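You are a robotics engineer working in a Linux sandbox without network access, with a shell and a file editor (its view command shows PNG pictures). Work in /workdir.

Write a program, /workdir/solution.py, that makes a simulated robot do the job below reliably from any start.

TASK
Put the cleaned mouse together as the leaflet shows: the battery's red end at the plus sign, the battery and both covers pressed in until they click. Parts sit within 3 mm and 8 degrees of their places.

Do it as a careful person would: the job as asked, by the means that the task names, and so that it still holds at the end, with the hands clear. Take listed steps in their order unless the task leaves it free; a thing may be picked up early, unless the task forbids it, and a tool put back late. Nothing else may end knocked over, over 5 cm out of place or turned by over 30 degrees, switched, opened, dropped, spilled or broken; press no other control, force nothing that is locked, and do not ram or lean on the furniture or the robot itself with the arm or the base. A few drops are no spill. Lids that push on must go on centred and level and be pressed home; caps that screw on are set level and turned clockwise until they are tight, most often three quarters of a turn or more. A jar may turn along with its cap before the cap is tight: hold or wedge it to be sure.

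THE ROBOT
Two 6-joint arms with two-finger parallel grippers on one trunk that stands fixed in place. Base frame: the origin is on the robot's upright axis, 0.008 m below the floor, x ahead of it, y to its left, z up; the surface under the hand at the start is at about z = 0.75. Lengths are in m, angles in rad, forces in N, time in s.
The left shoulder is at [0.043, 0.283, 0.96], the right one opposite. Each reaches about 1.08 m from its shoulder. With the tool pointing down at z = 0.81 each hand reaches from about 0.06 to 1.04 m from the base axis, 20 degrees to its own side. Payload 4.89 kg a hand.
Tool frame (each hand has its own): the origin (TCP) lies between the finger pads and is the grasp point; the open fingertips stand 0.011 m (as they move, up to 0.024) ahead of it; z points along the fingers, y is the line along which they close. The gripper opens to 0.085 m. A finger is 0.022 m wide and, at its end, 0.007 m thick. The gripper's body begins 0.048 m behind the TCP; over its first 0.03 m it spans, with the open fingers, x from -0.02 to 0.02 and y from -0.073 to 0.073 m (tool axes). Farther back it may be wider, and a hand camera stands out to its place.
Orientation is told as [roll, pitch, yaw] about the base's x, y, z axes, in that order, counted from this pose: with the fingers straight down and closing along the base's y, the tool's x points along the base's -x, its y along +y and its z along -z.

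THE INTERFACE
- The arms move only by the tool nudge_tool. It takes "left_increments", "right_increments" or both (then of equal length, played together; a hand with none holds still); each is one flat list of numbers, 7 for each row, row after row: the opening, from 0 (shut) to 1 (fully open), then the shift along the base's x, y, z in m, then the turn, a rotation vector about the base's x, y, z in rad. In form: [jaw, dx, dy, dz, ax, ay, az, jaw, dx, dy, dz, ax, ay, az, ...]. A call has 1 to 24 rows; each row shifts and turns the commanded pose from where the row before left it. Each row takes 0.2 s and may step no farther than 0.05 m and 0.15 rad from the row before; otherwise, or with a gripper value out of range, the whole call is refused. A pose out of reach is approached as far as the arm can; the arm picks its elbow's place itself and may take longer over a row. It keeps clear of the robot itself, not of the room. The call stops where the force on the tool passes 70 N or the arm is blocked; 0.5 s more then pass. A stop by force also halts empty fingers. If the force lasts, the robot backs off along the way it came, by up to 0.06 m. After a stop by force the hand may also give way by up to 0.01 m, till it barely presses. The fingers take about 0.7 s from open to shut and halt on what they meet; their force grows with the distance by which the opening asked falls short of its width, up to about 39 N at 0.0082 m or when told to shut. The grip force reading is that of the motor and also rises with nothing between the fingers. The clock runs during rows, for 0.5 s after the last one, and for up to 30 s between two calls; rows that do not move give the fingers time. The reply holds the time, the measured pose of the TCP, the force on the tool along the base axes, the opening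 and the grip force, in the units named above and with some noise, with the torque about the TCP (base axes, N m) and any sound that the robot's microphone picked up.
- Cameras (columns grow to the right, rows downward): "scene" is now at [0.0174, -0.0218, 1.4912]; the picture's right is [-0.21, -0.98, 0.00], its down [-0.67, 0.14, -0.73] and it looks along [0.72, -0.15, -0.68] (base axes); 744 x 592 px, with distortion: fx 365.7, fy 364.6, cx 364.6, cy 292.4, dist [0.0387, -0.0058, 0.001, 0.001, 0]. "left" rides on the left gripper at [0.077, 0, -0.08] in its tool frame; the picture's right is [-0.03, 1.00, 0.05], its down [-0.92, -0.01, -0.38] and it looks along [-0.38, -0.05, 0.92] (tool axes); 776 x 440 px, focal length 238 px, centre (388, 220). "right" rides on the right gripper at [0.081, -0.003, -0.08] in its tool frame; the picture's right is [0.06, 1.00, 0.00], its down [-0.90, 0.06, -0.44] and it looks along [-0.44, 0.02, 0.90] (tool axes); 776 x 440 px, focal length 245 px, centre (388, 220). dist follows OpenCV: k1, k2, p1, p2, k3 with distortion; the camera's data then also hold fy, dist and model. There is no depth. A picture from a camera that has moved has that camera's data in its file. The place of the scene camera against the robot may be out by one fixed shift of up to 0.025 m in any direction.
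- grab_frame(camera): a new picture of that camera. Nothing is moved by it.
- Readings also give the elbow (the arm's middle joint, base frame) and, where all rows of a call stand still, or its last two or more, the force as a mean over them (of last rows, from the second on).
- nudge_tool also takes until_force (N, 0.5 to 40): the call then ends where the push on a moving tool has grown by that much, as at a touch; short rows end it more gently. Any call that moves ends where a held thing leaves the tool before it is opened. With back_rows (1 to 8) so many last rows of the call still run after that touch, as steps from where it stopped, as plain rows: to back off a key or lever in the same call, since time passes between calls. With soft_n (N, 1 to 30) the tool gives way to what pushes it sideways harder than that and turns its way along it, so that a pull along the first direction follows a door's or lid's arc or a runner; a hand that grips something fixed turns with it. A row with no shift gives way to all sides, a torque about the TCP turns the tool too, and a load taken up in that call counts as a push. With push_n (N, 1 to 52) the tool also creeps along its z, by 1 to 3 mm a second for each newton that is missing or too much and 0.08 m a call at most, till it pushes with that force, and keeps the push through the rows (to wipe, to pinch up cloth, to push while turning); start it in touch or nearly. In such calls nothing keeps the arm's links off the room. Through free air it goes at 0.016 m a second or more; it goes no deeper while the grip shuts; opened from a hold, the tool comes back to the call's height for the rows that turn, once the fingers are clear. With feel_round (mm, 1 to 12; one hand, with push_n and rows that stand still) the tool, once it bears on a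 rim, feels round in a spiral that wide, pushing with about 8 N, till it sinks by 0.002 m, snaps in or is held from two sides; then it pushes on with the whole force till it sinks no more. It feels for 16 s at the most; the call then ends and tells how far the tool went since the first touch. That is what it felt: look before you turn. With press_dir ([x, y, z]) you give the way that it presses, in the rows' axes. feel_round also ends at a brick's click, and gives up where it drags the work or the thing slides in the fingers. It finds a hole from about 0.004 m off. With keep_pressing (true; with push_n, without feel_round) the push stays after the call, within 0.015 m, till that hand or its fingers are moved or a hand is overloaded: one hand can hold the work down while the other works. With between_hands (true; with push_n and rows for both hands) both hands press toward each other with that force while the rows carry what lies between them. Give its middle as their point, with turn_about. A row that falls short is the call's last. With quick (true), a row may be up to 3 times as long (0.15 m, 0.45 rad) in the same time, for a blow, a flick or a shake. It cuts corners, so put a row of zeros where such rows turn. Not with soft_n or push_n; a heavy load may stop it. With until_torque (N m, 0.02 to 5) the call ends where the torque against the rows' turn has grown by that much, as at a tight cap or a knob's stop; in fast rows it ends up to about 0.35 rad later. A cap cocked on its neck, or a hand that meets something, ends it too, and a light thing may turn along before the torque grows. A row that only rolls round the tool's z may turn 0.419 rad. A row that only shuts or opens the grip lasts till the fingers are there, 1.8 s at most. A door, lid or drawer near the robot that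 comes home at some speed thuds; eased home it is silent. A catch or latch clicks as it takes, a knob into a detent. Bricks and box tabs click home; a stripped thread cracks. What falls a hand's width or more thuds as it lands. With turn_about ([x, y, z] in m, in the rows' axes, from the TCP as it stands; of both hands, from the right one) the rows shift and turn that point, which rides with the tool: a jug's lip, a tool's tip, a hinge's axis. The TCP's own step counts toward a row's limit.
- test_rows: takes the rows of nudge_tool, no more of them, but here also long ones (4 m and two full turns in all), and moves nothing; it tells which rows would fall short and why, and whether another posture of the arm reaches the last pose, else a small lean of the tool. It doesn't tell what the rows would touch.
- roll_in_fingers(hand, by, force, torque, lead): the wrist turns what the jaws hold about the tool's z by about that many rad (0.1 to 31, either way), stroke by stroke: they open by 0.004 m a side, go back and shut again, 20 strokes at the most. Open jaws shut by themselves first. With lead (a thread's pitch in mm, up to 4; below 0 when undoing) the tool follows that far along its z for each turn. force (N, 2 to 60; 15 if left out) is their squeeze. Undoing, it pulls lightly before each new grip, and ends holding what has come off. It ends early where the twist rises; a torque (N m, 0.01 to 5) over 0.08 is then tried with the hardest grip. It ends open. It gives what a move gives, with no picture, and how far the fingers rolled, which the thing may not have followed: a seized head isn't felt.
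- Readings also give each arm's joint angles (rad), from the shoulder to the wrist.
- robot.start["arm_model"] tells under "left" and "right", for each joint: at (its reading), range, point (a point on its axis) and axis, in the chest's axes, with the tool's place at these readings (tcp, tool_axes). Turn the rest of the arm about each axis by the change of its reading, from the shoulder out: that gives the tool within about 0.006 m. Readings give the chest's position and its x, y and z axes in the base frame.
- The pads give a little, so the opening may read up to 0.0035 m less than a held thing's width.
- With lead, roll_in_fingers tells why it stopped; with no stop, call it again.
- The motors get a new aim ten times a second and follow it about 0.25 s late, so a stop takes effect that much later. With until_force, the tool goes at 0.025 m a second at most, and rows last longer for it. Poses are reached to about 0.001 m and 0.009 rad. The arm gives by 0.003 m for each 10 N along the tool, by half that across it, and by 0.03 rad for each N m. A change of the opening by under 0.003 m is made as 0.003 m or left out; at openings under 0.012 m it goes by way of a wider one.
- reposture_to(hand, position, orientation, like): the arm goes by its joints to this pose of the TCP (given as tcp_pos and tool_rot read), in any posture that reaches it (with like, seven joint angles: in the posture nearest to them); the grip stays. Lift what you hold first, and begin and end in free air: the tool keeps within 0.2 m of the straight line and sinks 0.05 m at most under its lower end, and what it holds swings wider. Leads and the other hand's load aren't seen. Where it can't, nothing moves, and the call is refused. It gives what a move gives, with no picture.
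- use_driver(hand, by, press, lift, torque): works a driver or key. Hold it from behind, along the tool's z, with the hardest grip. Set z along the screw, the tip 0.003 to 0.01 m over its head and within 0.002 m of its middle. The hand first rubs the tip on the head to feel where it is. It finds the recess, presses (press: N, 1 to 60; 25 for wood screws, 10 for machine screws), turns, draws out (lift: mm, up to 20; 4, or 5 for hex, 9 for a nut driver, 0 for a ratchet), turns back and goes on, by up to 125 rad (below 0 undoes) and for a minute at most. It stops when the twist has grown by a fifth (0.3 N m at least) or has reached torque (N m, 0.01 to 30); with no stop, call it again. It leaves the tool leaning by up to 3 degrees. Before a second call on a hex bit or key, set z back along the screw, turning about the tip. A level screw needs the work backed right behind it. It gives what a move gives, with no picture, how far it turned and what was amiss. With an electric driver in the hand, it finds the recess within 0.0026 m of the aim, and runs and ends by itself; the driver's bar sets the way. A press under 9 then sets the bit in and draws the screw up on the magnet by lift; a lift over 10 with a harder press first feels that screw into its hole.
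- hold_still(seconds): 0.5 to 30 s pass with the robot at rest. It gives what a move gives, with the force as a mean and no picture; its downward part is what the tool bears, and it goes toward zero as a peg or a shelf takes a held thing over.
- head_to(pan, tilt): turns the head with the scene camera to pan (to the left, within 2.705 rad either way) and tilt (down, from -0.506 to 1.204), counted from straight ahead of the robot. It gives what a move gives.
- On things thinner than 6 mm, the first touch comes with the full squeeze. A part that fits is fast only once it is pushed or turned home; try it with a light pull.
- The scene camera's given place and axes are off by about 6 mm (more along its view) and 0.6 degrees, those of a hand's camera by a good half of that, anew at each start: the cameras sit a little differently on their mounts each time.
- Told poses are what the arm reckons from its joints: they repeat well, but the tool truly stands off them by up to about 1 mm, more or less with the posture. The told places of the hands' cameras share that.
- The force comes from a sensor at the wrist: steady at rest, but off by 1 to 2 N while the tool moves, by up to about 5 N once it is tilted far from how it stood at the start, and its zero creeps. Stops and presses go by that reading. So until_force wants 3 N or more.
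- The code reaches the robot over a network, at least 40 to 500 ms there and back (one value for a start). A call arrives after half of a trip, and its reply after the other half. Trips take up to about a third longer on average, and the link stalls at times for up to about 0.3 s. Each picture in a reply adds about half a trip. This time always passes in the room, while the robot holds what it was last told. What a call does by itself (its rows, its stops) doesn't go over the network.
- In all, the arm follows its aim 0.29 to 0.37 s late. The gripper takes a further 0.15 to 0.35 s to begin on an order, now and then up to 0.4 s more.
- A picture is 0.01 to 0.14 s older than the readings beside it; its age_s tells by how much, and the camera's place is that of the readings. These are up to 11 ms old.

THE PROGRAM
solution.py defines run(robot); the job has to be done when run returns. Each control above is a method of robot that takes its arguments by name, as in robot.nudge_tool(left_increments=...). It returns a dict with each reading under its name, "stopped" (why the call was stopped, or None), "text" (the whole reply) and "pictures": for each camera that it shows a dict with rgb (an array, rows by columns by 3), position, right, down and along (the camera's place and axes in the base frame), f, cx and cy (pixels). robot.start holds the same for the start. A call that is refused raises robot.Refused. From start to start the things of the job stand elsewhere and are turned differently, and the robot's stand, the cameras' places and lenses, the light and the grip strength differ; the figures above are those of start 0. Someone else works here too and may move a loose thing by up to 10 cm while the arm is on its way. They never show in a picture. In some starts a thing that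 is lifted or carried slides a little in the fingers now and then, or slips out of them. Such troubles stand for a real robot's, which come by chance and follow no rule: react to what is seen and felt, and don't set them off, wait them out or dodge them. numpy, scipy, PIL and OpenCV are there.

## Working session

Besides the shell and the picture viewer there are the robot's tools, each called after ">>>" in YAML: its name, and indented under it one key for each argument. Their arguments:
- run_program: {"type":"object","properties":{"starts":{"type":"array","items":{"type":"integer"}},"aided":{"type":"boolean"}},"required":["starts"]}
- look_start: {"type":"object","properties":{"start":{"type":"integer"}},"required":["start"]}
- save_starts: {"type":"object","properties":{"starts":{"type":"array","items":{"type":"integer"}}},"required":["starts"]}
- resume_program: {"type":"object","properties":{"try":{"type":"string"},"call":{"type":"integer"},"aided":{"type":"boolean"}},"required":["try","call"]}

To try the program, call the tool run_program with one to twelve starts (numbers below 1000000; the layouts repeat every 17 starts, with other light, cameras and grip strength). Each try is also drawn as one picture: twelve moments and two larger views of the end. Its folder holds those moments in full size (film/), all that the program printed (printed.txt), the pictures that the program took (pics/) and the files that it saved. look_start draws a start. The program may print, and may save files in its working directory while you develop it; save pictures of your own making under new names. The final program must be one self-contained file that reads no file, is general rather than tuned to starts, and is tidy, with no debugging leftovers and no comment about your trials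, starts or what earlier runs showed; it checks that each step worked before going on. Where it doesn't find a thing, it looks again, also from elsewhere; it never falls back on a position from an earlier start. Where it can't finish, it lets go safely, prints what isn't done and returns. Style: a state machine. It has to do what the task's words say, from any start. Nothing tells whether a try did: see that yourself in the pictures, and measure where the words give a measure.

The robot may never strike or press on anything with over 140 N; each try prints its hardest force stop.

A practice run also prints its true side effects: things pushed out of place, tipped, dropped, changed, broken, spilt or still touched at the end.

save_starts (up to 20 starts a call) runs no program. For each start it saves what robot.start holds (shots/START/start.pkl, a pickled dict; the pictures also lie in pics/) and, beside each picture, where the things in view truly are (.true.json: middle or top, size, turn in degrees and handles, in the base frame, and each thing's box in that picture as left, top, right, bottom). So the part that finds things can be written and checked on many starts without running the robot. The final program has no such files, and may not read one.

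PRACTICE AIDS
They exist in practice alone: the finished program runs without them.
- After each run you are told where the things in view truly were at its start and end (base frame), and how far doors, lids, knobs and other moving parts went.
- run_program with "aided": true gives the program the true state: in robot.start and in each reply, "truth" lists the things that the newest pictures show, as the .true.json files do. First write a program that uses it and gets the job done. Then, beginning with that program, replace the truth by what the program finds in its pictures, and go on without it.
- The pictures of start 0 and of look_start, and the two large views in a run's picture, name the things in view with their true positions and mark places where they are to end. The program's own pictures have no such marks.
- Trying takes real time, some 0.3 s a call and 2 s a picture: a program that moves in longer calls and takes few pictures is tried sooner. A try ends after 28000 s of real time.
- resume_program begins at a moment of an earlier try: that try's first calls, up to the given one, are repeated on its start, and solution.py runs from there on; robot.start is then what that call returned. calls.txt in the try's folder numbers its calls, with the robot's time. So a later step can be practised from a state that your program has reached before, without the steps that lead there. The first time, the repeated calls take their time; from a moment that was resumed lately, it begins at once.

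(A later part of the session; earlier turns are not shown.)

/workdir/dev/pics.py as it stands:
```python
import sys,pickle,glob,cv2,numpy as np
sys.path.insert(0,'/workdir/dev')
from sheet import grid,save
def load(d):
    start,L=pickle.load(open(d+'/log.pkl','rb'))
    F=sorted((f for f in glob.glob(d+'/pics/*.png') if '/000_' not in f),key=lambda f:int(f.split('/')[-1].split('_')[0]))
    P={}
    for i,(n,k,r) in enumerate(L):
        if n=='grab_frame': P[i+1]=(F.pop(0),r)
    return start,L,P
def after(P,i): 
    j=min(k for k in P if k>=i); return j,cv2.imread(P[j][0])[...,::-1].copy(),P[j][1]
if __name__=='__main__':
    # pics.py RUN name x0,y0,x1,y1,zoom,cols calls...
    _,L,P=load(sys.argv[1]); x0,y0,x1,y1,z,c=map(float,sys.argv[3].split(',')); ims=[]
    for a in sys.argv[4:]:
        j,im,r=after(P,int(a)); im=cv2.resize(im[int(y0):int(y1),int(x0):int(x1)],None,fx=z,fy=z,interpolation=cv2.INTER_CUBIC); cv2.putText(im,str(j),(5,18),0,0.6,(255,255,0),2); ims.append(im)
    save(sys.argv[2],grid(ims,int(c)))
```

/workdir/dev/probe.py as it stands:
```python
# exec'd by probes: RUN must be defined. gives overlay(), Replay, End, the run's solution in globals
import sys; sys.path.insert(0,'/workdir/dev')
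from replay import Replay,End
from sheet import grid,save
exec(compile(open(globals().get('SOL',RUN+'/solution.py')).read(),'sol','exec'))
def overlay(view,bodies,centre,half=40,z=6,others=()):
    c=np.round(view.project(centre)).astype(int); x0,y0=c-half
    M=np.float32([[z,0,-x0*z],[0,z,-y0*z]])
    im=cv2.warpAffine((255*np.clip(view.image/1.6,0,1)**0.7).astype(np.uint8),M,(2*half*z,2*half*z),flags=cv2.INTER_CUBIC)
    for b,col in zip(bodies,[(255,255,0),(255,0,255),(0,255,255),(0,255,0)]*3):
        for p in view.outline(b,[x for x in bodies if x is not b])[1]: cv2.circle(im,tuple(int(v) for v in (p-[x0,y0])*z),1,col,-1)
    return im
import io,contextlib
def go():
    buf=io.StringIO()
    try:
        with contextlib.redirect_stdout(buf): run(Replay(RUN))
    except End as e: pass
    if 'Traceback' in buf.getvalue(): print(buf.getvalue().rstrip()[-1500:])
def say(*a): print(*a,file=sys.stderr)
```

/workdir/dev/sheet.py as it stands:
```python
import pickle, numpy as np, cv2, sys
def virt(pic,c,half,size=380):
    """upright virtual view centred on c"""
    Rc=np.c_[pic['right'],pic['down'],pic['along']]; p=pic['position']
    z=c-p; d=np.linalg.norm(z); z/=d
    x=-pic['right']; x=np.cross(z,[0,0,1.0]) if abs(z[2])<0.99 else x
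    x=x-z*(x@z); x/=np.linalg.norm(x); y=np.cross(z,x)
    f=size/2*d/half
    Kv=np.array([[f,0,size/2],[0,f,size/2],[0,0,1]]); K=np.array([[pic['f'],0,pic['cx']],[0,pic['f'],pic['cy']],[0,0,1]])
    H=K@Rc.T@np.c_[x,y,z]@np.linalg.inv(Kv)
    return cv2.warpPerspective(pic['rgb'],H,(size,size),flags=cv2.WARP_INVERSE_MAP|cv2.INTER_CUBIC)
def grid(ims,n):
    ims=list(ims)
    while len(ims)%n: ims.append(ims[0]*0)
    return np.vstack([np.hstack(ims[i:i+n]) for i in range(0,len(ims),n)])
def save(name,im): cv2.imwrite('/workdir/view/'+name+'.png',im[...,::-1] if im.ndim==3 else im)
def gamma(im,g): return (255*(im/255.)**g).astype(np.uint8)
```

```bash
cd /workdir && cat src/g_job.py; cat dev/hook.py; cat dev/vlog.py
```

```text
# ---------------------------------------------------------------------------------------------
# The state machine
# ---------------------------------------------------------------------------------------------

State = enum.Enum("State", "SURVEY LOCATE CALIBRATE CHOOSE PICK CARRY SET_DOWN INSERT PRESS CHECK "
                           "RECOVER GIVE_UP FINISH DONE")


class Job:
    """Each state is the method of the same name, and returns the next state."""

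    MOST_VISITS = collections.defaultdict(lambda: 60, {State.SURVEY: 6, State.CALIBRATE: 5, State.PICK: 12})
    TRIES = np.array([(0, 0, 0), (0, 1, 0), (0, -1, 0), (-1.3, 0, 0), (1.3, 0, 0)]) * MM  # aims beside a seat

    def __init__(self, robot):
        self.robot = robot
        self.hands = [Hand(robot, "left"), Hand(robot, "right")]
        self.scene = Scene()
        self.planner = Planner(self.scene)
        self.hand = self.hands[0]  # the hand at work; the other one is parked
        self.kind = BASE  # the thing being worked on
        self.plan = None
        self.taken_from = None
        self.load_backing = 0.0
        self.misses = 0
        self.presses = 0
        self.felt_home = False
        self.located = set()  # things measured since the last pick, each with the hand that saw it
        self.overview = []
        self.doubted = collections.defaultdict(list)
        self.visits = collections.Counter()

    def run(self):
        state = State.SURVEY
        while state is not State.DONE:
            self.visits[state, self.kind] += 1
            if self.visits[state, self.kind] > self.MOST_VISITS[state]:
                state = State.GIVE_UP
            try:
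                state = getattr(self, state.name.lower())()
            except (Blocked, self.robot.Refused):
                state = {State.GIVE_UP: State.FINISH, State.FINISH: State.DONE}.get(state, State.RECOVER)

    # ----- steps that several states take

    def nearest_hand(self, kind):
        return min(self.hands, key=lambda hand: hand.arm.distance(self.scene.things[kind].middle))

    def travel(self, goal):
        self.hand.glide(self.planner.route(self.hand, goal), 0.02 if self.hand.load else 0.045)

    def park(self, hand):
        rest = Pose(TOOL_DOWN, (0.5, 0.6 * hand.side, TABLE_HEIGHT + 0.25))
        if length(hand.pose.p - rest.p) > 0.02:
            hand.glide(self.planner.route(hand, rest))

    def use(self, hand):
        self.park(next(other for other in self.hands if other is not hand))
        self.hand = hand

    def height_over(self, pose):
        return self.hand.pose.p[2] - pose.p[2]

    def look_from(self, poses):
        views = []
        if not self.hand.load:
            self.hand.jaw = FULL_GAP
        for pose in poses:
            self.travel(pose)
            views.append(self.hand.look())
        return views

    def search(self, kinds):
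        """Find lost things in the pictures of the last survey."""
        for kind in (kind for kind in kinds if kind in self.scene.lost and self.overview):
            body, _, backing = self.scene.find(kind, self.overview, self.doubted[kind])
            if backing > 0.3:
                sunk = max(self.scene.table - body.bottom, 0) * self.scene.measured
                self.scene.note(kind, body.at(body.pose.shifted(sunk * Z)))

    def measure(self, kind, like):
        """Measure a thing from close by, following it if it has moved. No pictures mean it is lost."""
        scene, place = self.scene, self.scene.things[kind].middle
        for roll, farthest in ((0, 0.11), (0, 0.18), (1.5, 0.11), (-1.5, 0.15)):
            for distance in (farthest, 0.11):
                views = self.look_from(self.planner.close_looks(self.hand, place, turn(roll * Z) @ like, distance))
                body, count, backing = scene.find(kind, views)
                if backing < 0.35:
                    break
                if backing > 0.5 and count > 1 and length(body.middle - place) < 0.03:
                    scene.note(kind, body)
                    return views
                place = body.middle
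        self.doubted[kind].append(scene.things[kind].middle)
        scene.lost |= set(COVERS if kind in COVERS else [kind]) - set(scene.seated)
        return []

    def load_is_there(self):
        """Measure how the load sits in the fingers; if it is gone, expect it on the table below."""
        hand, load = self.hand, self.hand.bodies(self.hand.pose)[1]
        if hand.gap < hand.jaw + 1.2 * MM:
            self.scene.things[self.kind] = load.at(load.pose.shifted(Z * (self.scene.table - load.bottom)))
            hand.load = None
            return False
        view, others = View(hand, hand.picture(), of_load=True), self.scene.others()
        guess = hand.bodies(view.tool)[1]
        if self.kind in COVERS:
            share = round(min(hand.gap / hand.load_width, 1), 3)
            guess.shape = self.kind.squeezed(abs(hand.load.pose.R[1]).argmax(), share)
        fits = [refine(guess, [view], others, spreads, reaches, view.tool.R)
                for spreads, reaches in ((HELD_FAST, (4, 3, 2)), (SLIPPED, (16, 8, 8, 6, 4, 3, 2)))]
        backings = [support(fit, [view], others) for fit in fits]
        slipped = int(backings[1] > backings[0] + 0.12)
        hand.load, self.load_backing = load.at(view.tool.inverse() @ fits[slipped].pose), backings[slipped]
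        return True

    def withdraw(self):
        """Draw the open fingers back along themselves, slowly at first."""
        poses = [self.hand.aim @ Pose(p=-back * MM * Z) for back in (3, 7, 13, 30)]
        if self.hand.follow(poses):
            self.hand.glide(poses[-1:])

    def let_go(self):
        hand = self.hand
        self.scene.things[self.kind] = hand.bodies(hand.pose)[1]
        hand.load = None
        hand.open_to(release_gap(hand.load_width))
        self.withdraw()

    def lift(self):
        """Lift the load and tell the next state. A part that brings the base along has caught in it."""
        scene, hand, start = self.scene, self.hand, self.hand.pose
        on_base = self.kind.press and hand.bodies(start)[1].clearance([scene.things[BASE]], 2 * MM) < 2 * MM
        hand.glide([start.shifted(0.025 * Z)], 0.007)
        if not self.load_is_there():
            return State.CHOOSE
        if on_base and scene.has_risen(BASE, hand.look(), hand.pose.p - start.p):
            hand.glide([start], 0.005)
            self.let_go()
            return State.PRESS
        return State.CARRY

    def clicks(self):
        return sum(hand.clicks for hand in self.hands)

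    def has_clicked(self, kind):
        return kind in CLICKING[:max(self.clicks(), 0)]

    def push(self, kind):
        """Bear on a part with the fingertips, harder and harder until it is home. Tells if it felt so."""
        options = [(*self.planner.pressing(kind, hand), hand) for hand in self.hands if hand.calibrated]
        _, home, hand = min(options, key=lambda option: option[0] + 2 * (option[2] is not self.hand))
        self.use(hand)
        hand.jaw = kind.press.gap * MM
        self.travel(home.shifted(Z * (kind.proud + 0.008)))
        if not self.scene.is_still_there(BASE, hand.look()):
            return False
        clicks, unloaded = self.clicks(), hand.force
        touched = hand.feel(-Z * (kind.proud + 0.013), 4)
        for _ in range(10 * touched):
            done = self.clicks() > clicks if kind in CLICKING else self.height_over(home) < 1.2 * MM
            if done or length(hand.force - unloaded) > 50:
                break
            hand.follow([hand.aim.shifted(-4 * MM * Z)] * 2, 2 * MM)
        felt_home = touched and self.height_over(home) < 2 * MM
        if hand.follow([hand.pose], 0.006):
            hand.glide([hand.pose])
        self.withdraw()
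        return felt_home

    def review(self, like):
        """Measure the base and strike off the parts that are not seen in their seats. Tells if it was found."""
        scene = self.scene
        self.located.clear()
        views = self.measure(BASE, like)
        hidden = [RECEIVER] + [BOARD, WHEEL] * (BUTTON_COVER in scene.seated) + [BATTERY] * (PALM_COVER in scene.seated)
        for part in scene.seated:
            if part not in hidden and sum(view.shows(scene.seat(part).middle) for view in views) > 1:
                body, backing = scene.inspect(part, views)
                if backing < 0.4 or not scene.is_in_seat(part, body, 2 * MM if self.has_clicked(part) else part.proud):
                    scene.set_seated(part, False)
        return bool(views)

    def best_plan(self, kind, hands, may_seat):
        """The cheapest way to seat a part, or else to set it down where it is easier to take."""
        def best(plans):
            return min(filter(None, plans), default=None,
                       key=lambda plan: plan.cost + (plan.hand is not self.hand) + (not plan.hand.calibrated))

        detour = 5.0 * (1 + self.visits[State.SET_DOWN, kind])
        body = self.hand.bodies(self.hand.pose)[1] if self.hand.load else self.scene.things[kind]
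        plans = [self.planner.transfer(kind, body, hand, [(self.scene.seat(kind).pose, 0)], True)
                 for hand in hands if may_seat]
        if not any(plan and plan.cost < detour for plan in plans):
            for hand in hands:
                users = self.hands if kind is BASE else [hand, self.nearest_hand(BASE)]
                goals = [(pose, cost + detour) for pose, cost in self.planner.resting_goals(kind, body, users)]
                plans.append(goals and self.planner.transfer(kind, body, hand, goals, False))
        return best(plans)

    def errands(self, loose):
        """What might be taken next, most pressing first, each with whether it may go to its seat."""
        def near(kinds, body, gap):
            return [kind for kind in kinds if kind not in self.scene.lost and things[kind].clearance([body], gap) < gap]

        things, base = self.scene.things, self.scene.things[BASE]
        awkward = self.nearest_hand(BASE).arm.distance(base.corners).max() > 0.91 or near([REST, LEAFLET], base, 0.02)
        move_base = bool(awkward) and self.visits[State.SET_DOWN, BASE] < 3
        aside = near(loose if move_base else loose[1:], base, 0.02 if loose[0] is BUTTON_COVER else 0.004)
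        hemming = [] if loose[0] in self.scene.lost else near([*loose[1:], BASE], things[loose[0]], 0.03)
        return [*((kind, False) for kind in aside + [BASE] * move_base), (loose[0], True),
                *((kind, False) for kind in hemming)]

    # ----- the states

    def survey(self):
        """Picture the whole table with both hands, from other places each time."""
        rounds = self.visits[State.SURVEY, self.kind]
        aside, roll = [(0, 0), (0.1, 0.6), (-0.1, -0.6), (0.2, 0), (-0.05, 1.5), (0.05, -1.5)][rounds - 1]
        rotation = turn(-0.2 * Y) @ turn(roll * Z) @ TOOL_DOWN
        self.overview = []
        for hand in sorted(self.hands, key=lambda hand: hand is self.hand):
            self.use(hand)
            self.overview += self.look_from(Pose(rotation, (x, (y + aside) * hand.side, TABLE_HEIGHT + 0.23))
                                            for x, y in ((0.7, 0.4), (0.7, 0.08), (0.84, 0.12), (0.84, 0.4)))
        self.search([LEAFLET, BASE])
        if BASE in self.scene.lost or (LEAFLET in self.scene.lost and rounds < 3):
            return State.SURVEY
        if self.scene.measured:
            return State.CHECK if self.kind in self.scene.seated else State.CHOOSE
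        self.scene.table = self.scene.things[BASE].bottom
        self.use(self.nearest_hand(BASE))
        return State.LOCATE

    def locate(self):
        """Measure the thing to be taken, and what stands around it."""
        views = self.measure(self.kind, self.plan.tool.R if self.plan else TOOL_DOWN)
        if not views:
            return State.SURVEY
        if not self.hand.calibrated:
            return State.CALIBRATE
        self.scene.update_around(self.kind, views)
        self.located.add((self.kind, self.hand))
        return State.CHOOSE

    def calibrate(self):
        """Picture a thing from all sides to learn where this hand's camera truly sits."""
        scene, hand, body = self.scene, self.hand, self.scene.things[self.kind]
        views, others = self.look_from(self.planner.varied_looks(hand, body.middle)), scene.others(self.kind)
        if views:
            spreads = LEVEL if self.kind is BASE else ANYHOW
            body = fit_camera(body, views, others, spreads, 1e-6 if scene.measured else 0.03)
            hand.calibrated = support(body, views, others) > 0.45
        if not hand.calibrated:
            hand.mount_error = Pose()
            return State.LOCATE
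        scene.note(self.kind, body)
        if not scene.measured:
            scene.table, scene.scale, scene.measured = body.pose.p[2], body.scale, True
        return State.CHOOSE

    def choose(self):
        """Decide what to take next, with which hand and how."""
        scene = self.scene
        loose = scene.loose
        if not loose:
            return State.FINISH
        self.search([REST, *sorted(loose, key=lambda part: -part.patch_area)])
        for self.kind, may_seat in self.errands(loose):
            kind = self.kind
            if self.scene.lost & {kind, BASE}:
                return State.SURVEY
            self.plan = self.best_plan(kind, self.hands, may_seat)
            hand = self.plan.hand if self.plan else self.nearest_hand(kind)
            if (kind, hand) not in self.located:
                self.use(hand)
                self.overview = []
                return State.LOCATE
            if may_seat and self.presses < 3 and scene.is_in_seat(kind, scene.things[kind], kind.proud):
                return State.PRESS
            if self.plan:
                self.use(hand)
                return State.PICK
        return State.GIVE_UP

    def pick(self):
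        """Close in on the thing, making sure that it has not moved, grip it and lift it."""
        scene, hand, plan, kind = self.scene, self.hand, self.plan, self.kind
        self.located.clear()
        hand.jaw = plan.opening
        self.travel(plan.tool @ Pose(p=-0.03 * Z))
        if not scene.is_still_there(kind, hand.look()):
            return State.CHOOSE
        if hand.feel(plan.tool.p - hand.aim.p, 4, 2.5 * MM):
            hand.glide([hand.pose @ Pose(p=-0.7 * MM * Z)])
        if length(hand.pose.p - plan.tool.p) < 2.5 * MM and scene.is_still_there(kind, hand.look()):
            hand.open_to(plan.width - 6 * MM)
            if -4 * MM < hand.gap - plan.width < 2 * MM:
                body = scene.things.pop(kind)
                hand.load = body.at(plan.grasp.inverse().shifted(plan.tool.local(hand.pose.p) * [-1, 0, -1]))
                hand.load_width = plan.width
                self.taken_from, self.misses, self.presses = hand.pose, 0, 0
                return self.lift()
            hand.open_to(plan.opening)
        self.withdraw()
        return State.CHOOSE

    def carry(self):
        """Bring the load over its goal, planned anew for where the base is and how the load is held."""
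        hand, plan = self.hand, self.plan
        may_seat = (plan.seating and self.misses < len(self.TRIES) and self.review((plan.goal @ plan.grasp).R)
                    and self.scene.loose[0] is self.kind)
        if may_seat and not self.load_is_there():
            return State.CHOOSE
        better = self.best_plan(self.kind, [hand], may_seat and self.load_backing > 0.3)
        grasp = hand.load.pose.inverse()
        put_back = plan._replace(grasp=grasp, goal=self.taken_from @ hand.load.pose, seating=False)
        plan = self.plan = better or put_back
        hand.load = hand.load.at(plan.grasp.inverse())
        way_in = (self.kind.lead * Z - self.kind.stand_off * plan.goal.R[:, 0]) * plan.seating
        self.travel((plan.goal @ plan.grasp).shifted(way_in + 0.01 * Z))
        return State.INSERT if plan.seating else State.SET_DOWN

    def set_down(self):
        """Lower the load until the table bears it."""
        if self.load_is_there():
            self.hand.feel(-0.02 * Z, 3.5)
            self.let_go()
        return State.CHOOSE

    def insert(self):
        """Line the part up over its seat, lower it in, and let go only if it went in."""
        scene, hand, kind = self.scene, self.hand, self.kind
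        if not self.load_is_there():
            return State.CHOOSE
        if not scene.is_still_there(BASE, hand.look()):
            return State.CARRY
        seat = scene.seat(kind).pose
        home = seat @ Pose(p=self.TRIES[self.misses] - 0.1 * kind.stand_off * X) @ hand.load.pose.inverse()
        hand.settle(home.shifted(Z * kind.lead))
        hand.feel(-Z * (kind.lead + 5 * MM), 5)
        if self.height_over(home) > kind.proud:
            self.misses += 1
            return self.lift()
        self.let_go()
        return State.PRESS

    def press(self):
        """Push the part home. If a click is still missing, the part before it may have sprung out."""
        kind = self.kind
        self.presses += 1
        self.felt_home = not kind.press or self.push(kind)
        if self.felt_home and kind in COVERS and not self.has_clicked(kind):
            self.push(CLICKING[CLICKING.index(kind) - 1])
        return State.CHECK

    def check(self):
        """See that the part is in its place, and that the earlier ones are still in theirs."""
        scene, kind = self.scene, self.kind
        scene.set_seated(kind, True)
        if not self.review(self.hand.pose.R):
            return State.SURVEY
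        in_place, fast = kind in scene.seated, self.has_clicked(kind) or (self.felt_home and kind not in CLICKING)
        scene.set_seated(kind, in_place and fast)
        if in_place and not fast and self.presses < 3:
            return State.PRESS
        return State.CHOOSE

    def recover(self):
        """Rise clear after a move was stopped, and take stock."""
        hand = self.hand
        hand.glide([hand.pose.shifted(0.02 * Z)], 0.01)
        self.located.clear()
        if hand.load and self.load_is_there():
            return State.CARRY
        return State.CHOOSE if self.scene.measured else State.SURVEY

    def give_up(self):
        """Put down whatever is still held, where it was taken from."""
        if self.hand.load:
            self.travel(self.taken_from.shifted(0.01 * Z))
            self.set_down()
        return State.FINISH

    def finish(self):
        """Tell how things stand and take both hands clear."""
        missing = [part.name for part in PARTS if part not in self.scene.seated]
        print(f"Not done: {', '.join(missing)} not in place." if missing else "The mouse is put together.")
        for hand in self.hands:
            self.park(hand)
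        return State.DONE


def run(robot):
    Job(robot).run()

# ======== dev hook ========
import pickle, time, traceback
np.set_printoptions(suppress=True, linewidth=170)
_N={BASE:'mouse base',BOARD:'circuit board',WHEEL:'scroll wheel',BATTERY:'mouse battery',RECEIVER:'mouse receiver',BUTTON_COVER:'button cover',PALM_COVER:'palm cover',REST:'parts rest',LEAFLET:'leaflet'}
def mm(v,d=1): return (np.asarray(v)*1000).round(d)
class _Rec:
    def __init__(s,robot):
        s.r=robot; s.start=robot.start; s.Refused=robot.Refused; s.log=[]; s.T={t['name']:t for t in robot.start.get('truth',[])}; s.time=0; s.verbose=False
    def __getattr__(s,name):
        def call(**kw):
            try: r=getattr(s.r,name)(**kw)
            except s.Refused as e:
                print('      REFUSED',e); s.log.append((name,kw,None)); raise
            s.log.append((name,kw,r)); s.T.update({t['name']:t for t in r.get('truth',[])}); s.time=r.get('time',s.time)
            extra=[l for l in r['text'].split('\n') if l and name!='grab_frame' and not l.startswith(('left_','right_','time','chest','head','left joints','right joints'))]
            if name!='grab_frame' and (s.verbose or extra or r['stopped']):
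                h='left' if 'left_increments' in kw else 'right'
                print('      #%d'%len(s.log),mm(r[h+'_tcp_pos']),'F',np.round(r[h+'_contact_force'],1),'gap',mm(r[h+'_finger_gap']),(r['stopped'] or '')[:60],'|',' / '.join(l for l in extra if not (r['stopped'] and r['stopped'] in l))[:200])
            return r
        return call
def _hook(rec):
    def err(k,b):
        t=rec.T.get(_N[k])
        if t is None or b is None: return ''
        yaw=np.degrees(np.arctan2(b.pose.R[1,0],b.pose.R[0,0])); per=180 if k.reversible else 360
        return 'err %s yaw %.0f (true tilt %s)'%(mm(b.middle-t['centre']),(yaw-t['yaw']+per/2)%per-per/2,t['tilt'])
    def tilt(R): return np.degrees(np.arccos(np.clip(R[2,2],-1,1)))
    def wrapm(cls,name,before=None,after=None):
        f=getattr(cls,name)
        def g(self,*a,**k):
            if before: before(self,*a)
            t=time.process_time(); r=f(self,*a,**k)
            if after: after(self,r,time.process_time()-t,*a)
            return r
        setattr(cls,name,g)
    for st in State:
        if st is State.DONE: continue
        def before(j,st=st):
            rec.verbose=st.name in VERBOSE
            print('%s %s %s #%d t=%.0f'%(st.name,j.kind.name,j.hand.name,len(rec.log),rec.time),flush=True)
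        def after(j,r,dt,st=st):
            if st is State.CALIBRATE: print('    mount',mm(Pose().step_to(j.hand.mount_error)),'scale %.4f table %.4f'%(j.scene.scale,j.scene.table),err(j.kind,j.scene.things[j.kind]))
        wrapm(Job,st.name.lower(),before,after)
    wrapm(Scene,'find',None,lambda s,r,dt,k,*a: print('    find',k.name,'none' if r[0] is None else '%s tilt %.0f n %d sup %.2f %s'%(mm(r[0].middle,0),tilt(k.uprightest(r[0].pose).R),r[1],r[2],err(k,Body(k.shape,r[0].pose,r[0].scale))),'%.1fs'%dt))
    wrapm(Scene,'is_still_there',None,lambda s,r,dt,k,*a: r or print('    MOVED',k.name))
    wrapm(Job,'best_plan',None,lambda j,p,dt,k,*a: print('    plan',k.name,'none' if not p else '%s cost %.1f %s w %.1f open %.1f tilt %.0f/%.0f tip %s goal %s'%(p.hand.name,p.cost,'SEAT' if p.seating else 'REST',p.width*1000,p.opening*1000,tilt(-p.tool.R),tilt(-(p.goal@p.grasp).R),mm(p.grasp(Z*tip_reach(p.width))),mm(p.goal.p,0)),'%.1fs'%dt))
    wrapm(Scene,'inspect',None,lambda s,r,dt,k,*a: print('    inspect',k.name,'sup %.2f'%r[1],mm((r[0].middle-s.seat(k).middle)@s.seat(k).pose.R),'ang %.1f'%np.degrees(k.angle(r[0].pose.R,s.seat(k).pose.R)),'seat',err(k,s.seat(k))))
    wrapm(Job,'height_over',None,lambda j,r,dt,*a: print('    height',mm(r)))
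    def lb(j): j._before=j.hand.load.pose
    wrapm(Job,'load_is_there',lb,lambda j,r,dt: print('    load',('sup %.2f d %s gap %.1f %s'%(j.load_backing,mm(j._before.step_to(j.hand.load.pose)),j.hand.gap*1000,err(j.kind,j.hand.bodies(j.hand.pose)[1]))) if r else 'GONE'))
VERBOSE=('PRESS',)
def run(robot):
    rec=_Rec(robot); _hook(rec)
    try: Job(rec).run()
    except Exception: traceback.print_exc(file=__import__('sys').stdout)
    if type(robot).__name__ not in ('Replay','Fake'):
        for n,k,r in rec.log:
            for p in (r or {}).get('pictures',{}).values(): p['rgb']=None
        pickle.dump(({k:v for k,v in robot.start.items() if k!='pictures'},rec.log),open('log.pkl','wb'))
    print(' '*2500)
# exec me: Views from a dev run's log with the CURRENT solution.  R=Run('runs/014_start9'); R.views(310,312); R.scene()
SOL='/workdir/solution.py'; RUN=''
exec(open('/workdir/dev/probe.py').read())
import pics as _pics
class Run:
    def __init__(s,d):
        s.d=d='/workdir/'+d; s.start,s.L,s.P=_pics.load(d); s.H={}; s.txt=txt=open(d+'/printed.txt').read()
        for h in ('left','right'):
            H=s.H[h]=Hand.__new__(Hand); H.name=h; H.clicks=0; H.load=None; H.tints=[]; H.mount_error=Pose(); H.calibrated=False; M=[]
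            for i,(f,r) in s.P.items():
                if h in r['pictures']: H.note(s.before(i)); M.append(H.pose.inverse()@camera_pose(r['pictures'][h]))
            H.mount=M[0].stepped(np.median([M[0].step_to(m) for m in M],0))
            for m in re.finditer(r'CALIBRATE .* %s #.*\n(?:      .*\n)*    mount \[(.*?)\] scale (\S+) table (\S+)'%h,txt):
                H.mount_error=Pose().stepped(np.array(m[1].split(),float)*MM); H.calibrated=True; s.scale,s.table=float(m[2]),float(m[3])
            s.views(*[i for i in s.P if h in s.P[i][1]['pictures']][:4])
    def before(s,i): return next((r for n,k,r in s.L[:i][::-1] if n!='grab_frame' and r),s.start)
    def views(s,*calls):
        out=[]
        for c in calls:
            j,im,r=_pics.after(s.P,c); (h,p),=r['pictures'].items(); s.H[h].note(s.before(j)); v=View(s.H[h],dict(p,rgb=im)); v.truth={t['name']:t for t in r.get('truth',[])}; v.call=j; out.append(v)
        return out
    def next(s,c,n=3): return s.views(*sorted(k for k in s.P if k>=c)[:n])
    def scene(s):
        sc=Scene(); sc.table,sc.scale,sc.measured=s.table,s.scale,True; return sc
def likeim(view,colour,centre,half=40,z=6):
    x0,y0=np.round(view.project(centre)).astype(int)-half
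    return cv2.cvtColor(cv2.warpAffine((127+127*view.likeness(colour)).astype(np.uint8),np.float32([[z,0,-x0*z],[0,z,-y0*z]]),(2*half*z,2*half*z)),cv2.COLOR_GRAY2RGB)
```

```bash
cd /workdir && cat dev/probe.py dev/fake.py dev/around.py dev/pics.py dev/brief.py; python3 dev/brief.py 'runs/014*'
```

```text
# exec'd by probes: RUN must be defined. gives overlay(), Replay, End, the run's solution in globals
import sys; sys.path.insert(0,'/workdir/dev')
from replay import Replay,End
from sheet import grid,save
exec(compile(open(globals().get('SOL',RUN+'/solution.py')).read(),'sol','exec'))
def overlay(view,bodies,centre,half=40,z=6,others=()):
    c=np.round(view.project(centre)).astype(int); x0,y0=c-half
    M=np.float32([[z,0,-x0*z],[0,z,-y0*z]])
    im=cv2.warpAffine((255*np.clip(view.image/1.6,0,1)**0.7).astype(np.uint8),M,(2*half*z,2*half*z),flags=cv2.INTER_CUBIC)
    for b,col in zip(bodies,[(255,255,0),(255,0,255),(0,255,255),(0,255,0)]*3):
        for p in view.outline(b,[x for x in bodies if x is not b])[1]: cv2.circle(im,tuple(int(v) for v in (p-[x0,y0])*z),1,col,-1)
    return im
import io,contextlib
def go():
    buf=io.StringIO()
    try:
        with contextlib.redirect_stdout(buf): run(Replay(RUN))
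    except End as e: pass
    if 'Traceback' in buf.getvalue(): print(buf.getvalue().rstrip()[-1500:])
def say(*a): print(*a,file=sys.stderr)
# kinematic stand-in robot: python3 dev/fake.py START [rand] [drop=N] [move=N] [lie=part]
import sys,pickle,json,glob
exec(compile(open('/workdir/solution.py').read(),'/workdir/solution.py','exec'))
class Fake:
    class Refused(Exception): pass
    def __init__(s,n,opt):
        s.opt=opt; s.rng=np.random.default_rng(n); s.start=pickle.load(open(f'/workdir/shots/{n%17}/start.pkl','rb')); s.t=0; s.picks=0; s.seated={}
        T={t['name']:t for f in sorted(glob.glob(f'/workdir/shots/{n%17}/pics/*.true.json')+glob.glob(f'/workdir/shots/{n%17+17}/pics/*.true.json')) for t in json.load(open(f))['things']}
        s.z=T['mouse base']['foot_top_z'][0]; s.S=T['mouse base']['size'][0]/0.1164; s.B={}
        for k in (LEAFLET,REST,BASE,*PARTS):
            t=T.get(_N[k])
            while True:
                if k is LEAFLET: t=t or dict(centre=[1.12,0],yaw=-90)
                elif t is None or 'rand' in opt: t=dict(centre=[s.rng.uniform(0.62,1.0 if k is not BASE else 0.92),s.rng.uniform(-0.45,0.45)*(0.6 if k is BASE else 1)],yaw=s.rng.uniform(0,360))
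                R=turn(Z*np.radians(t['yaw']+90*(k is LEAFLET))); b=Body(k.shape,Pose(R,[*(t['centre'][:2]-(R@k.shape.middle)[:2]*s.S),0]),s.S); b=s.ground(b)
                if k.name.startswith(opt.get('lie','#')): b=s.tumble(k,b)
                if b.clearance(s.B.values(),0.004)>0.003: break
                t=None
            s.B[k]=b
        s.H={}
        for h in ('left','right'):
            P=Pose(Rotation.from_euler('xyz',s.start[h+'_tool_rot']).as_matrix()@TOOL_DOWN,s.start[h+'_tcp_pos']); pic=s.start['pictures'][h]
            s.H[h]=dict(aim=P,pose=P,gap=0.085,held=None,F=np.zeros(3),mount=P.inverse()@camera_pose(pic),pic=pic,err=Pose().stepped(s.rng.normal(0,1,6)*[.002,.002,.004,.003,.003,.003]),arm=Arm(s.start['arm_model'][h],np.array(s.start['chest position'])),masks={})
        s.start['truth']=s.truth()
    def ground(s,b): return b.at(b.pose.shifted(Z*(s.z-b.bottom)))
    def tumble(s,k,b):
        c=s.rng.choice; R={WHEEL:X*0.96,RECEIVER:X*1.6,BATTERY:X*1.0,BOARD:X*c([0,0,2.1]),BASE:X*0}.get(k,X*c([0,np.pi]))
        R=turn(Z*s.rng.uniform(0,6.3))@turn(R); return s.ground(b.at(Pose(R,b.middle-R@b.shape.middle*b.scale)))
    def truth(s): return [dict(name=_N[k],centre=b.middle,yaw=np.degrees(np.arctan2(b.pose.R[1,0],b.pose.R[0,0])),tilt=round(np.degrees(np.arccos(np.clip(b.pose.R[2,2],-1,1))))) for k,b in s.B.items()]
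    def grab_frame(s,camera):
        H=s.H[camera]; told=H['pose']@H['mount']; C=told@H['err']; p=H['pic']; hh,ww=p['rgb'].shape[:2]
        if 'rays' not in H: H['rays']=unit(np.c_[(np.indices((hh,ww))[::-1].reshape(2,-1).T-[p['cx']-.5,p['cy']-.5])/p['f'],np.ones(hh*ww)])
        rays=H['rays']@C.R.T; o,c=cast(list(s.B.values()),C.p,rays); im=np.where(o[:,None]<0,1,PAINTS[c]*np.where(c==UNSURE,0.6,1)[:,None]); g=round(H['gap']*1000)
        G=gripper(H['pose'],H['gap']); G=Body(Shape([x for i,x in enumerate(G.shape.solids) if i<4]),G.pose); m=np.flatnonzero(cast([G],C.p,rays)[0]==0)
        m=m[cast([G,*s.B.values()],C.p,rays[m])[0]==0]; im[m]=0.3
        im=cv2.GaussianBlur(im.reshape(hh,ww,3).astype(np.float32)*120,(0,0),0.9); im+=s.rng.standard_normal(im.shape,np.float32)*1.5
        return dict(text='',stopped=None,truth=s.truth(),pictures={camera:dict(p,rgb=np.clip(im,0,255).astype(np.uint8),position=told.p,right=told.R[:,0],down=told.R[:,1],along=told.R[:,2])})
    def seatoff(s,k,b):
        if k is BASE: return None
        st=b.at(s.B[BASE].pose@Pose(p=k.seat*s.S)); d=b.middle-st.middle
        return d[2] if length(d[:2])<0.0014 and k.angle(b.pose.R,st.pose.R)<0.08 else None
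    def place(s,k,b):
        s.B[k]=b
        for q,z in s.seated.items(): s.B[q]=s.B[q].at(s.B[BASE].pose@Pose(p=q.seat*s.S+Z*z))
    def nudge_tool(s,until_force=None,**kw):
        (key,rows),=kw.items(); h=key.split('_')[0]; H=s.H[h]; rows=np.reshape(rows,(-1,7)); stopped=None; text=''; REST_={BATTERY:0.0046,BUTTON_COVER:0.0013,PALM_COVER:0.0013}
        if len(rows)>24 or length(rows[:,1:4]).max()>0.05 or length(rows[:,4:]).max()>0.15 or not np.isfinite(rows).all(): raise s.Refused('bad rows')
        for r in rows:
            s.t+=0.2; H['aim']=P=H['aim'].stepped(r[1:]); jaw=r[0]*0.085
            if not np.isfinite(H['arm'].joints(P[None])).all(): print('      !!! UNREACHABLE',P.p.round(3))
            if H['held'] and jaw>H['gap']:
                k=H['held'][0]; H['held']=None
                if s.seatoff(k,s.B[k]) is not None: s.seated[k]=REST_.get(k,0)
                b=s.B[k]; up=k.uprightest(b.pose).R[:,2]
                if up[2]>(0.5 if k.colour==TEAL else 0.97): R=turn_onto(up,Z)@b.pose.R; b=b.at(Pose(R,b.middle-R@b.shape.middle*b.scale))
                s.place(k,s.ground(b))
            if not H['held']:
                for k in (*PARTS,BASE) if jaw<H['gap']-1e-4 else ():
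                    L=P.local(s.B[k].world(k.shape.skin(6000)[0])); L=L[(abs(L[:,0])<0.011)&(abs(L[:,1])<H['gap']/2)&(L[:,2]<tip_reach(jaw+0.006))&(L[:,2]>-0.02)]
                    if len(L)>3 and np.ptp(L[:,1])>jaw:
                        H['gap']=np.ptp(L[:,1]); H['held']=k,(P.inverse()@s.B[k].pose).shifted(-Y*(L[:,1].max()+L[:,1].min())/2); s.seated.pop(k,0); s.picks+=1; s.rows=0; break
                else: H['gap']=jaw
            g=gripper(P,H['gap']); depth=s.z-g.bottom; k=None
            if H['held']:
                k,rel=H['held']; b=s.B[k].at(P@rel); d=s.seatoff(k,b); s.rows+=1
                depth=max(depth,s.z-b.bottom,REST_.get(k,0)-d if d is not None else -b.clearance([x for q,x in s.B.items() if q is not k and not (k is BASE and q in s.seated)],0.001))
                if s.picks==int(s.opt.get('drop',0)) and s.rows==9:
                    while True:
                        c=s.tumble(k,b.at(b.pose.shifted(s.rng.normal(0,0.025,3))))
                        if c.clearance([x for q,x in s.B.items() if q is not k],0.002)>0.001: break
                    s.place(k,c); H['held']=None; H['gap']=jaw; stopped='the held thing left the tool'; H['pose']=P; break
            for q,b in s.B.items():
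                if q is k: continue
                lift=0
                while g.at(P.shifted(Z*lift)).clearance([b],0.001)<(-0.0001 if q in s.seated and not H['held'] and q.press else -0.002): lift+=0.0005
                if lift and q in s.seated and s.seated[q] and lift>0.011: s.seated[q]=0; s.place(BASE,s.B[BASE]); text='heard: snap'
                if lift and not until_force and q not in s.seated: print('      !!! COLLISION',q.name,lift)
                depth=max(depth,lift)
            depth=max(depth,0); H['pose']=P.shifted(Z*depth); H['F']=Z*depth*2000
            if H['held']: s.place(k,s.B[k].at(H['pose']@rel))
            if until_force and depth>0.0005: stopped='force'; H['aim']=H['pose']; H['F']=Z*0; break
        if 'move' in s.opt and s.t>float(s.opt['move']):
            del s.opt['move']; k=min((q for q in (BASE,*PARTS) if q not in s.seated and not (H['held'] and H['held'][0] is q)),key=lambda q:length(s.B[q].middle-H['pose'].p))
            while True:
                b=s.B[k].at(s.B[k].pose.stepped(np.r_[unit(s.rng.normal(0,1,2))*0.09,0,0,0,s.rng.normal(0,0.3)]))
                if b.clearance([x for q,x in s.B.items() if q is not k and q not in s.seated],0.003)>0.002: break
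            s.place(k,b); print('      (moved %s)'%k.name)
        return {'text':text,'stopped':stopped,'time':s.t,h+'_tcp_pos':H['pose'].p,h+'_tool_rot':Rotation.from_matrix(H['pose'].R@TOOL_DOWN.T).as_euler('xyz'),h+'_finger_gap':H['gap'],h+'_contact_force':H['F'],h+'_joint angles':np.insert(H['arm'].joints(H['pose'][None])[0],2,0)}
if __name__=='__main__':
    F=Fake(int(sys.argv[1]),dict((a+'=').split('=')[:2] for a in sys.argv[2:])); t0=time.time(); run(F)
    print('RESULT',sys.argv[1:],'OK' if len(F.seated)==6 and not any(F.seated.values()) else 'FAIL %s'%[k.name for k in PARTS if F.seated.get(k,1)],'picks',F.picks,'%.0fs'%(time.time()-t0))
# around.py RUN name x,y,z half cols calls...   virtual views centred on a point
import sys; sys.path.insert(0,'/workdir/dev')
from pics import *
from sheet import virt,gamma
_,L,P=load(sys.argv[1]); c=np.array(list(map(float,sys.argv[3].split(',')))); ims=[]
for a in sys.argv[6:]:
    j,im,r=after(P,int(a)); p=dict(list(r['pictures'].values())[0],rgb=im); p['position']=np.array(p['position']); p['right']=np.array(p['right'])
    im=gamma(virt(p,c,float(sys.argv[4]),320),0.7); cv2.putText(im,str(j),(5,18),0,0.6,(255,255,0),2); ims.append(im)
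save(sys.argv[2],grid(ims,int(sys.argv[5])))
import sys,pickle,glob,cv2,numpy as np
sys.path.insert(0,'/workdir/dev')
from sheet import grid,save
def load(d):
    start,L=pickle.load(open(d+'/log.pkl','rb'))
    F=sorted((f for f in glob.glob(d+'/pics/*.png') if '/000_' not in f),key=lambda f:int(f.split('/')[-1].split('_')[0]))
    P={}
    for i,(n,k,r) in enumerate(L):
        if n=='grab_frame': P[i+1]=(F.pop(0),r)
    return start,L,P
def after(P,i): 
    j=min(k for k in P if k>=i); return j,cv2.imread(P[j][0])[...,::-1].copy(),P[j][1]
if __name__=='__main__':
    # pics.py RUN name x0,y0,x1,y1,zoom,cols calls...
    _,L,P=load(sys.argv[1]); x0,y0,x1,y1,z,c=map(float,sys.argv[3].split(',')); ims=[]
    for a in sys.argv[4:]:
        j,im,r=after(P,int(a)); im=cv2.resize(im[int(y0):int(y1),int(x0):int(x1)],None,fx=z,fy=z,interpolation=cv2.INTER_CUBIC); cv2.putText(im,str(j),(5,18),0,0.6,(255,255,0),2); ims.append(im)
    save(sys.argv[2],grid(ims,int(c)))
import sys,re,glob
AB={'circuit board':'brd','scroll wheel':'whl','battery':'bat','receiver':'rcv','button cover':'BTN','palm cover':'PLM','base':'base'}
SS={'SURVEY':'SURVEY','LOCATE':'l','CALIBRATE':'CAL','CHOOSE':'','PICK':'P','CARRY':'c','SET_DOWN':'DOWN','INSERT':'I','PRESS':'p','CHECK':'k','RECOVER':'RECOVER','GIVE_UP':'GIVEUP','FINISH':'FIN'}
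for d in sorted(sum((glob.glob(a) for a in sys.argv[1:]),[]),key=lambda d:[int(x) for x in re.findall(r'\d+',d)]):
    import os
    f=d+'/printed.txt' if os.path.isdir(d) else d
    out=[];last=None
    for l in open(f):
        m=re.match(r'([A-Z_]+) (.*) (left|right) #(\d+)',l)
        if m and m[1]!='CHOOSE':
            k=AB[m[2]]+'/'+m[3][0].upper()
            if k!=last: out.append(' | '+k+':'); last=k
            out.append(' '+SS[m[1]])
        elif 'MOVED' in l: out.append('(mv)')
        elif 'GONE' in l: out.append('(GONE)')
        elif 'heard' in l: out.append('('+l.split('heard:')[1].strip()[:12]+')')
        elif '!!!' in l: out.append('(!!!)')
        elif re.match(r'Not done|The mouse|Traceback|\w+Error|RESULT',l): out.append('  => '+l.strip())
    print(d.split('/')[-1],''.join(out)); print()
014_start0  | base/L: SURVEY | base/R: l CAL | brd/R: l P c I p k | whl/R: l P c I p k | bat/R: l P c I p(snap) k | rcv/R: l P c I p k | BTN/R: l P c I p(snap) k | PLM/R: l P c I p(snap) k FIN  => The mouse is put together.

014_start8  | base/L: SURVEY | base/R: l CAL | brd/L: l CAL l P c I p k | whl/R: l P c RECOVER(GONE) l P c I p k | bat/R: l P c I p(snap) k | rcv/R: l P c I p k | BTN/R: l P c I p(snap) k | PLM/R: l P c I p(snap) k FIN  => The mouse is put together.

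014_start9  | base/L: SURVEY l CAL | bat/L: l P c DOWN | brd/L: l P c I p k | whl/L: l P c I p k | bat/L: l P c I p(snap) k | rcv/L: l P c I p k | BTN/R: l CAL l P c RECOVER(GONE) | BTN/L: l SURVEY | BTN/R: l SURVEY SURVEY SURVEY SURVEY SURVEY | BTN/L: l GIVEUP FIN  => Not done: button cover, palm cover not in place.

014_start10  | base/L: SURVEY l CAL | bat/L: l P RECOVER(GONE) l P c DOWN | base/L: l P c DOWN | brd/L: l P c RECOVER(GONE) l P c I p k | whl/L: l P c RECOVER(GONE) | whl/R: l CAL l p k | bat/R: l P c I p(snap) k | rcv/R: l P c I p k | BTN/R: l P c I p(snap) k | PLM/R: l P c I p(snap) k FIN  => The mouse is put together.

014_start11  | base/L: SURVEY l CAL | brd/L: l P c I p k | whl/L: l P c I p k | bat/L: l P c I p(snap) k | rcv/L: l P c I p k | BTN/L: l P c I p(snap) k | PLM/L: l P c I p(snap) k FIN  => The mouse is put together.

014_start12  | base/L: SURVEY l CAL l P c DOWN | brd/L: l P c RECOVER(GONE) l P c I p k | whl/L: l P c I p k | bat/L: l P c I p(snap) k | rcv/L: l P c I p k | BTN/L: l P c I p(snap) k | PLM/L: l P c I p(snap) k FIN  => The mouse is put together.

014_start13  | base/L: SURVEY | base/R: l CAL | brd/R: l P c I p k | whl/R: l P c I p k | bat/R: l P c I p(snap) k | rcv/R: l P c I p k | BTN/R: l P c I p(snap) k | PLM/R: l P c I p(snap) k FIN  => The mouse is put together.

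014_start14  | base/L: SURVEY | base/R: l CAL | brd/R: l P c I p k | whl/R: l P c I p k | bat/L: l CAL l P RECOVER(GONE) l P c I p(snap) | bat/R: k | rcv/L: l P c DOWN | rcv/R: l P c I p k | BTN/R: l P c RECOVER(GONE) l P c I p(snap) k | PLM/R: l P c I p(snap) k FIN  => The mouse is put together.

014_start15  | base/L: SURVEY l CAL | brd/L: l P c I p k | whl/L: l P c I p k | bat/L: l P c I p(snap) k | rcv/L: l P c I c I c I p k | BTN/L: l P c I p(snap) k | PLM/R: l CAL l P c I p(snap) k FIN  => The mouse is put together.

014_start16  | base/L: SURVEY | base/R: l CAL | brd/L: l CAL l P c I p k | whl/R: l P c I p k | bat/R: l P c I p(snap) k | rcv/R: l P c I c I p k | BTN/R: l P c I p(snap) k | PLM/R: l P c I p(snap) k FIN  => The mouse is put together.
```

```bash
cd /workdir && grep -n "button cover" runs/014_start9/printed.txt | cut -c1-190 | head -60
```

```text
11:    find button cover [ 911. -101.  762.] tilt 1 n 4 sup 0.83 err [ 6.8 -1.8 -0.3] yaw -0 (true tilt 0) 1.5s
143:    plan button cover right cost 5.1 SEAT w 57.7 open 77.7 tilt 14/15 tip [10.8  0.   4.1] goal [775. 182. 758.] 0.2s
144:LOCATE button cover right #215 t=418
145:    find button cover [909. -95. 762.] tilt 1 n 3 sup 0.93 err [ 4.6  3.8 -0.1] yaw 0 (true tilt 0) 1.5s
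146:CALIBRATE button cover right #222 t=430
148:CHOOSE button cover right #238 t=462
149:    plan button cover right cost 5.2 SEAT w 57.7 open 77.7 tilt 15/15 tip [10.8  0.   4.1] goal [775. 182. 758.] 0.1s
150:LOCATE button cover right #238 t=462
151:    find button cover [904. -99. 761.] tilt 0 n 3 sup 0.96 err [-0.2 -0.  -0.7] yaw -0 (true tilt 0) 1.4s
153:CHOOSE button cover right #245 t=478
154:    plan button cover right cost 5.1 SEAT w 57.7 open 77.7 tilt 8/7 tip [14.9  0.   3. ] goal [775. 182. 758.] 0.2s
155:PICK button cover right #245 t=478
157:CARRY button cover right #252 t=494
159:RECOVER button cover right #253 t=497
161:CHOOSE button cover right #254 t=499
162:    plan button cover left cost 2.5 SEAT w 57.7 open 77.7 tilt 11/0 tip [15.1  0.   3. ] goal [775. 182. 758.] 0.0s
163:LOCATE button cover left #256 t=507
164:    find button cover [880. -20. 771.] tilt 103 n 3 sup 0.16 err [ 3.7 -6.1 -2.9] yaw 132 (true tilt 90) 2.1s
165:    find button cover [882. -20. 766.] tilt 135 n 3 sup 0.17 err [ 5.8 -5.5 -7.7] yaw 84 (true tilt 90) 2.0s
166:    find button cover [886. -15. 758.] tilt 89 n 1 sup 0.66 err [  9.5  -1.1 -16.1] yaw 134 (true tilt 90) 1.3s
167:    find button cover [878. -13. 773.] tilt 91 n 3 sup 0.27 err [ 1.8  0.6 -0.7] yaw 131 (true tilt 90) 2.0s
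168:    find button cover [876. -20. 769.] tilt 113 n 3 sup 0.21 err [-0.2 -6.3 -5.3] yaw 113 (true tilt 90) 2.1s
169:SURVEY button cover left #288 t=570
170:CHOOSE button cover left #307 t=612
172:    find button cover [879. -24. 772.] tilt 111 n 4 sup 0.32 err [ 2.8 -9.6 -2.5] yaw 31 (true tilt 90) 3.1s
173:    plan button cover right cost 16.6 REST w 57.7 open 77.7 tilt 36/58 tip [10.   0.  10.9] goal [755.  56. 747.] 0.3s
174:LOCATE button cover right #308 t=622
175:    find button cover [880. -22. 769.] tilt 109 n 3 sup 0.22 err [ 3.7 -8.5 -5.1] yaw 135 (true tilt 90) 1.4s
176:    find button cover [880. -23. 767.] tilt 105 n 3 sup 0.23 err [ 4.1 -9.3 -7.4] yaw 129 (true tilt 90) 1.4s
177:    find button cover [878. -23. 769.] tilt 110 n 3 sup 0.25 err [ 2.4 -9.2 -4.9] yaw 133 (true tilt 90) 1.4s
178:    find button cover [876. -23. 772.] tilt 111 n 3 sup 0.19 err [-0.4 -9.2 -1.7] yaw 45 (true tilt 90) 1.4s
179:SURVEY button cover right #334 t=676
180:CHOOSE button cover right #353 t=715
182:    find button cover none 0.7s
183:SURVEY button cover right #353 t=715
184:CHOOSE button cover right #371 t=753
185:    find button cover [874. -24. 772.] tilt 111 n 4 sup 0.28 err [-1.9 -9.7 -1.8] yaw 76 (true tilt 90) 1.6s
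186:SURVEY button cover right #371 t=753
187:CHOOSE button cover right #389 t=788
188:    find button cover none 0.8s
189:SURVEY button cover right #389 t=788
190:CHOOSE button cover right #407 t=828
191:    find button cover none 1.0s
192:SURVEY button cover right #407 t=828
193:CHOOSE button cover right #425 t=867
194:    find button cover [875. -14. 773.] tilt 90 n 2 sup 0.52 err [-0.7  0.2 -0.5] yaw 132 (true tilt 90) 1.0s
195:    plan button cover left cost 12.9 REST w 52.1 open 72.1 tilt 37/52 tip [32.2  8.6 10.4] goal [818. 326. 748.] 0.4s
196:LOCATE button cover left #426 t=874
197:    find button cover [878. -21. 772.] tilt 106 n 3 sup 0.21 err [ 2.  -6.6 -1.5] yaw 117 (true tilt 90) 1.4s
198:    find button cover [875. -14. 774.] tilt 91 n 3 sup 0.24 err [-0.9 -0.2  0.4] yaw 131 (true tilt 90) 1.4s
199:    find button cover [877. -14. 773.] tilt 90 n 3 sup 0.31 err [ 0.8  0.3 -0.8] yaw 132 (true tilt 90) 1.3s
200:    find button cover [877. -21. 772.] tilt 107 n 3 sup 0.25 err [ 1.5 -6.8 -2. ] yaw 116 (true tilt 90) 1.4s
201:GIVE_UP button cover left #452 t=926
202:FINISH button cover left #452 t=926
203:Not done: button cover, palm cover not in place.
```

```bash
cd /workdir && export OMP_NUM_THREADS=1 OPENBLAS_NUM_THREADS=1 && python3 dev/around.py runs/014_start9 s9 0.876,-0.014,0.774 0.05 4 257 260 262 264 268 270 309 312 314 427 430 432 && ls view | tail -3
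```

```text
fit_scrollwhee.png
leaf.png
s9.png
```

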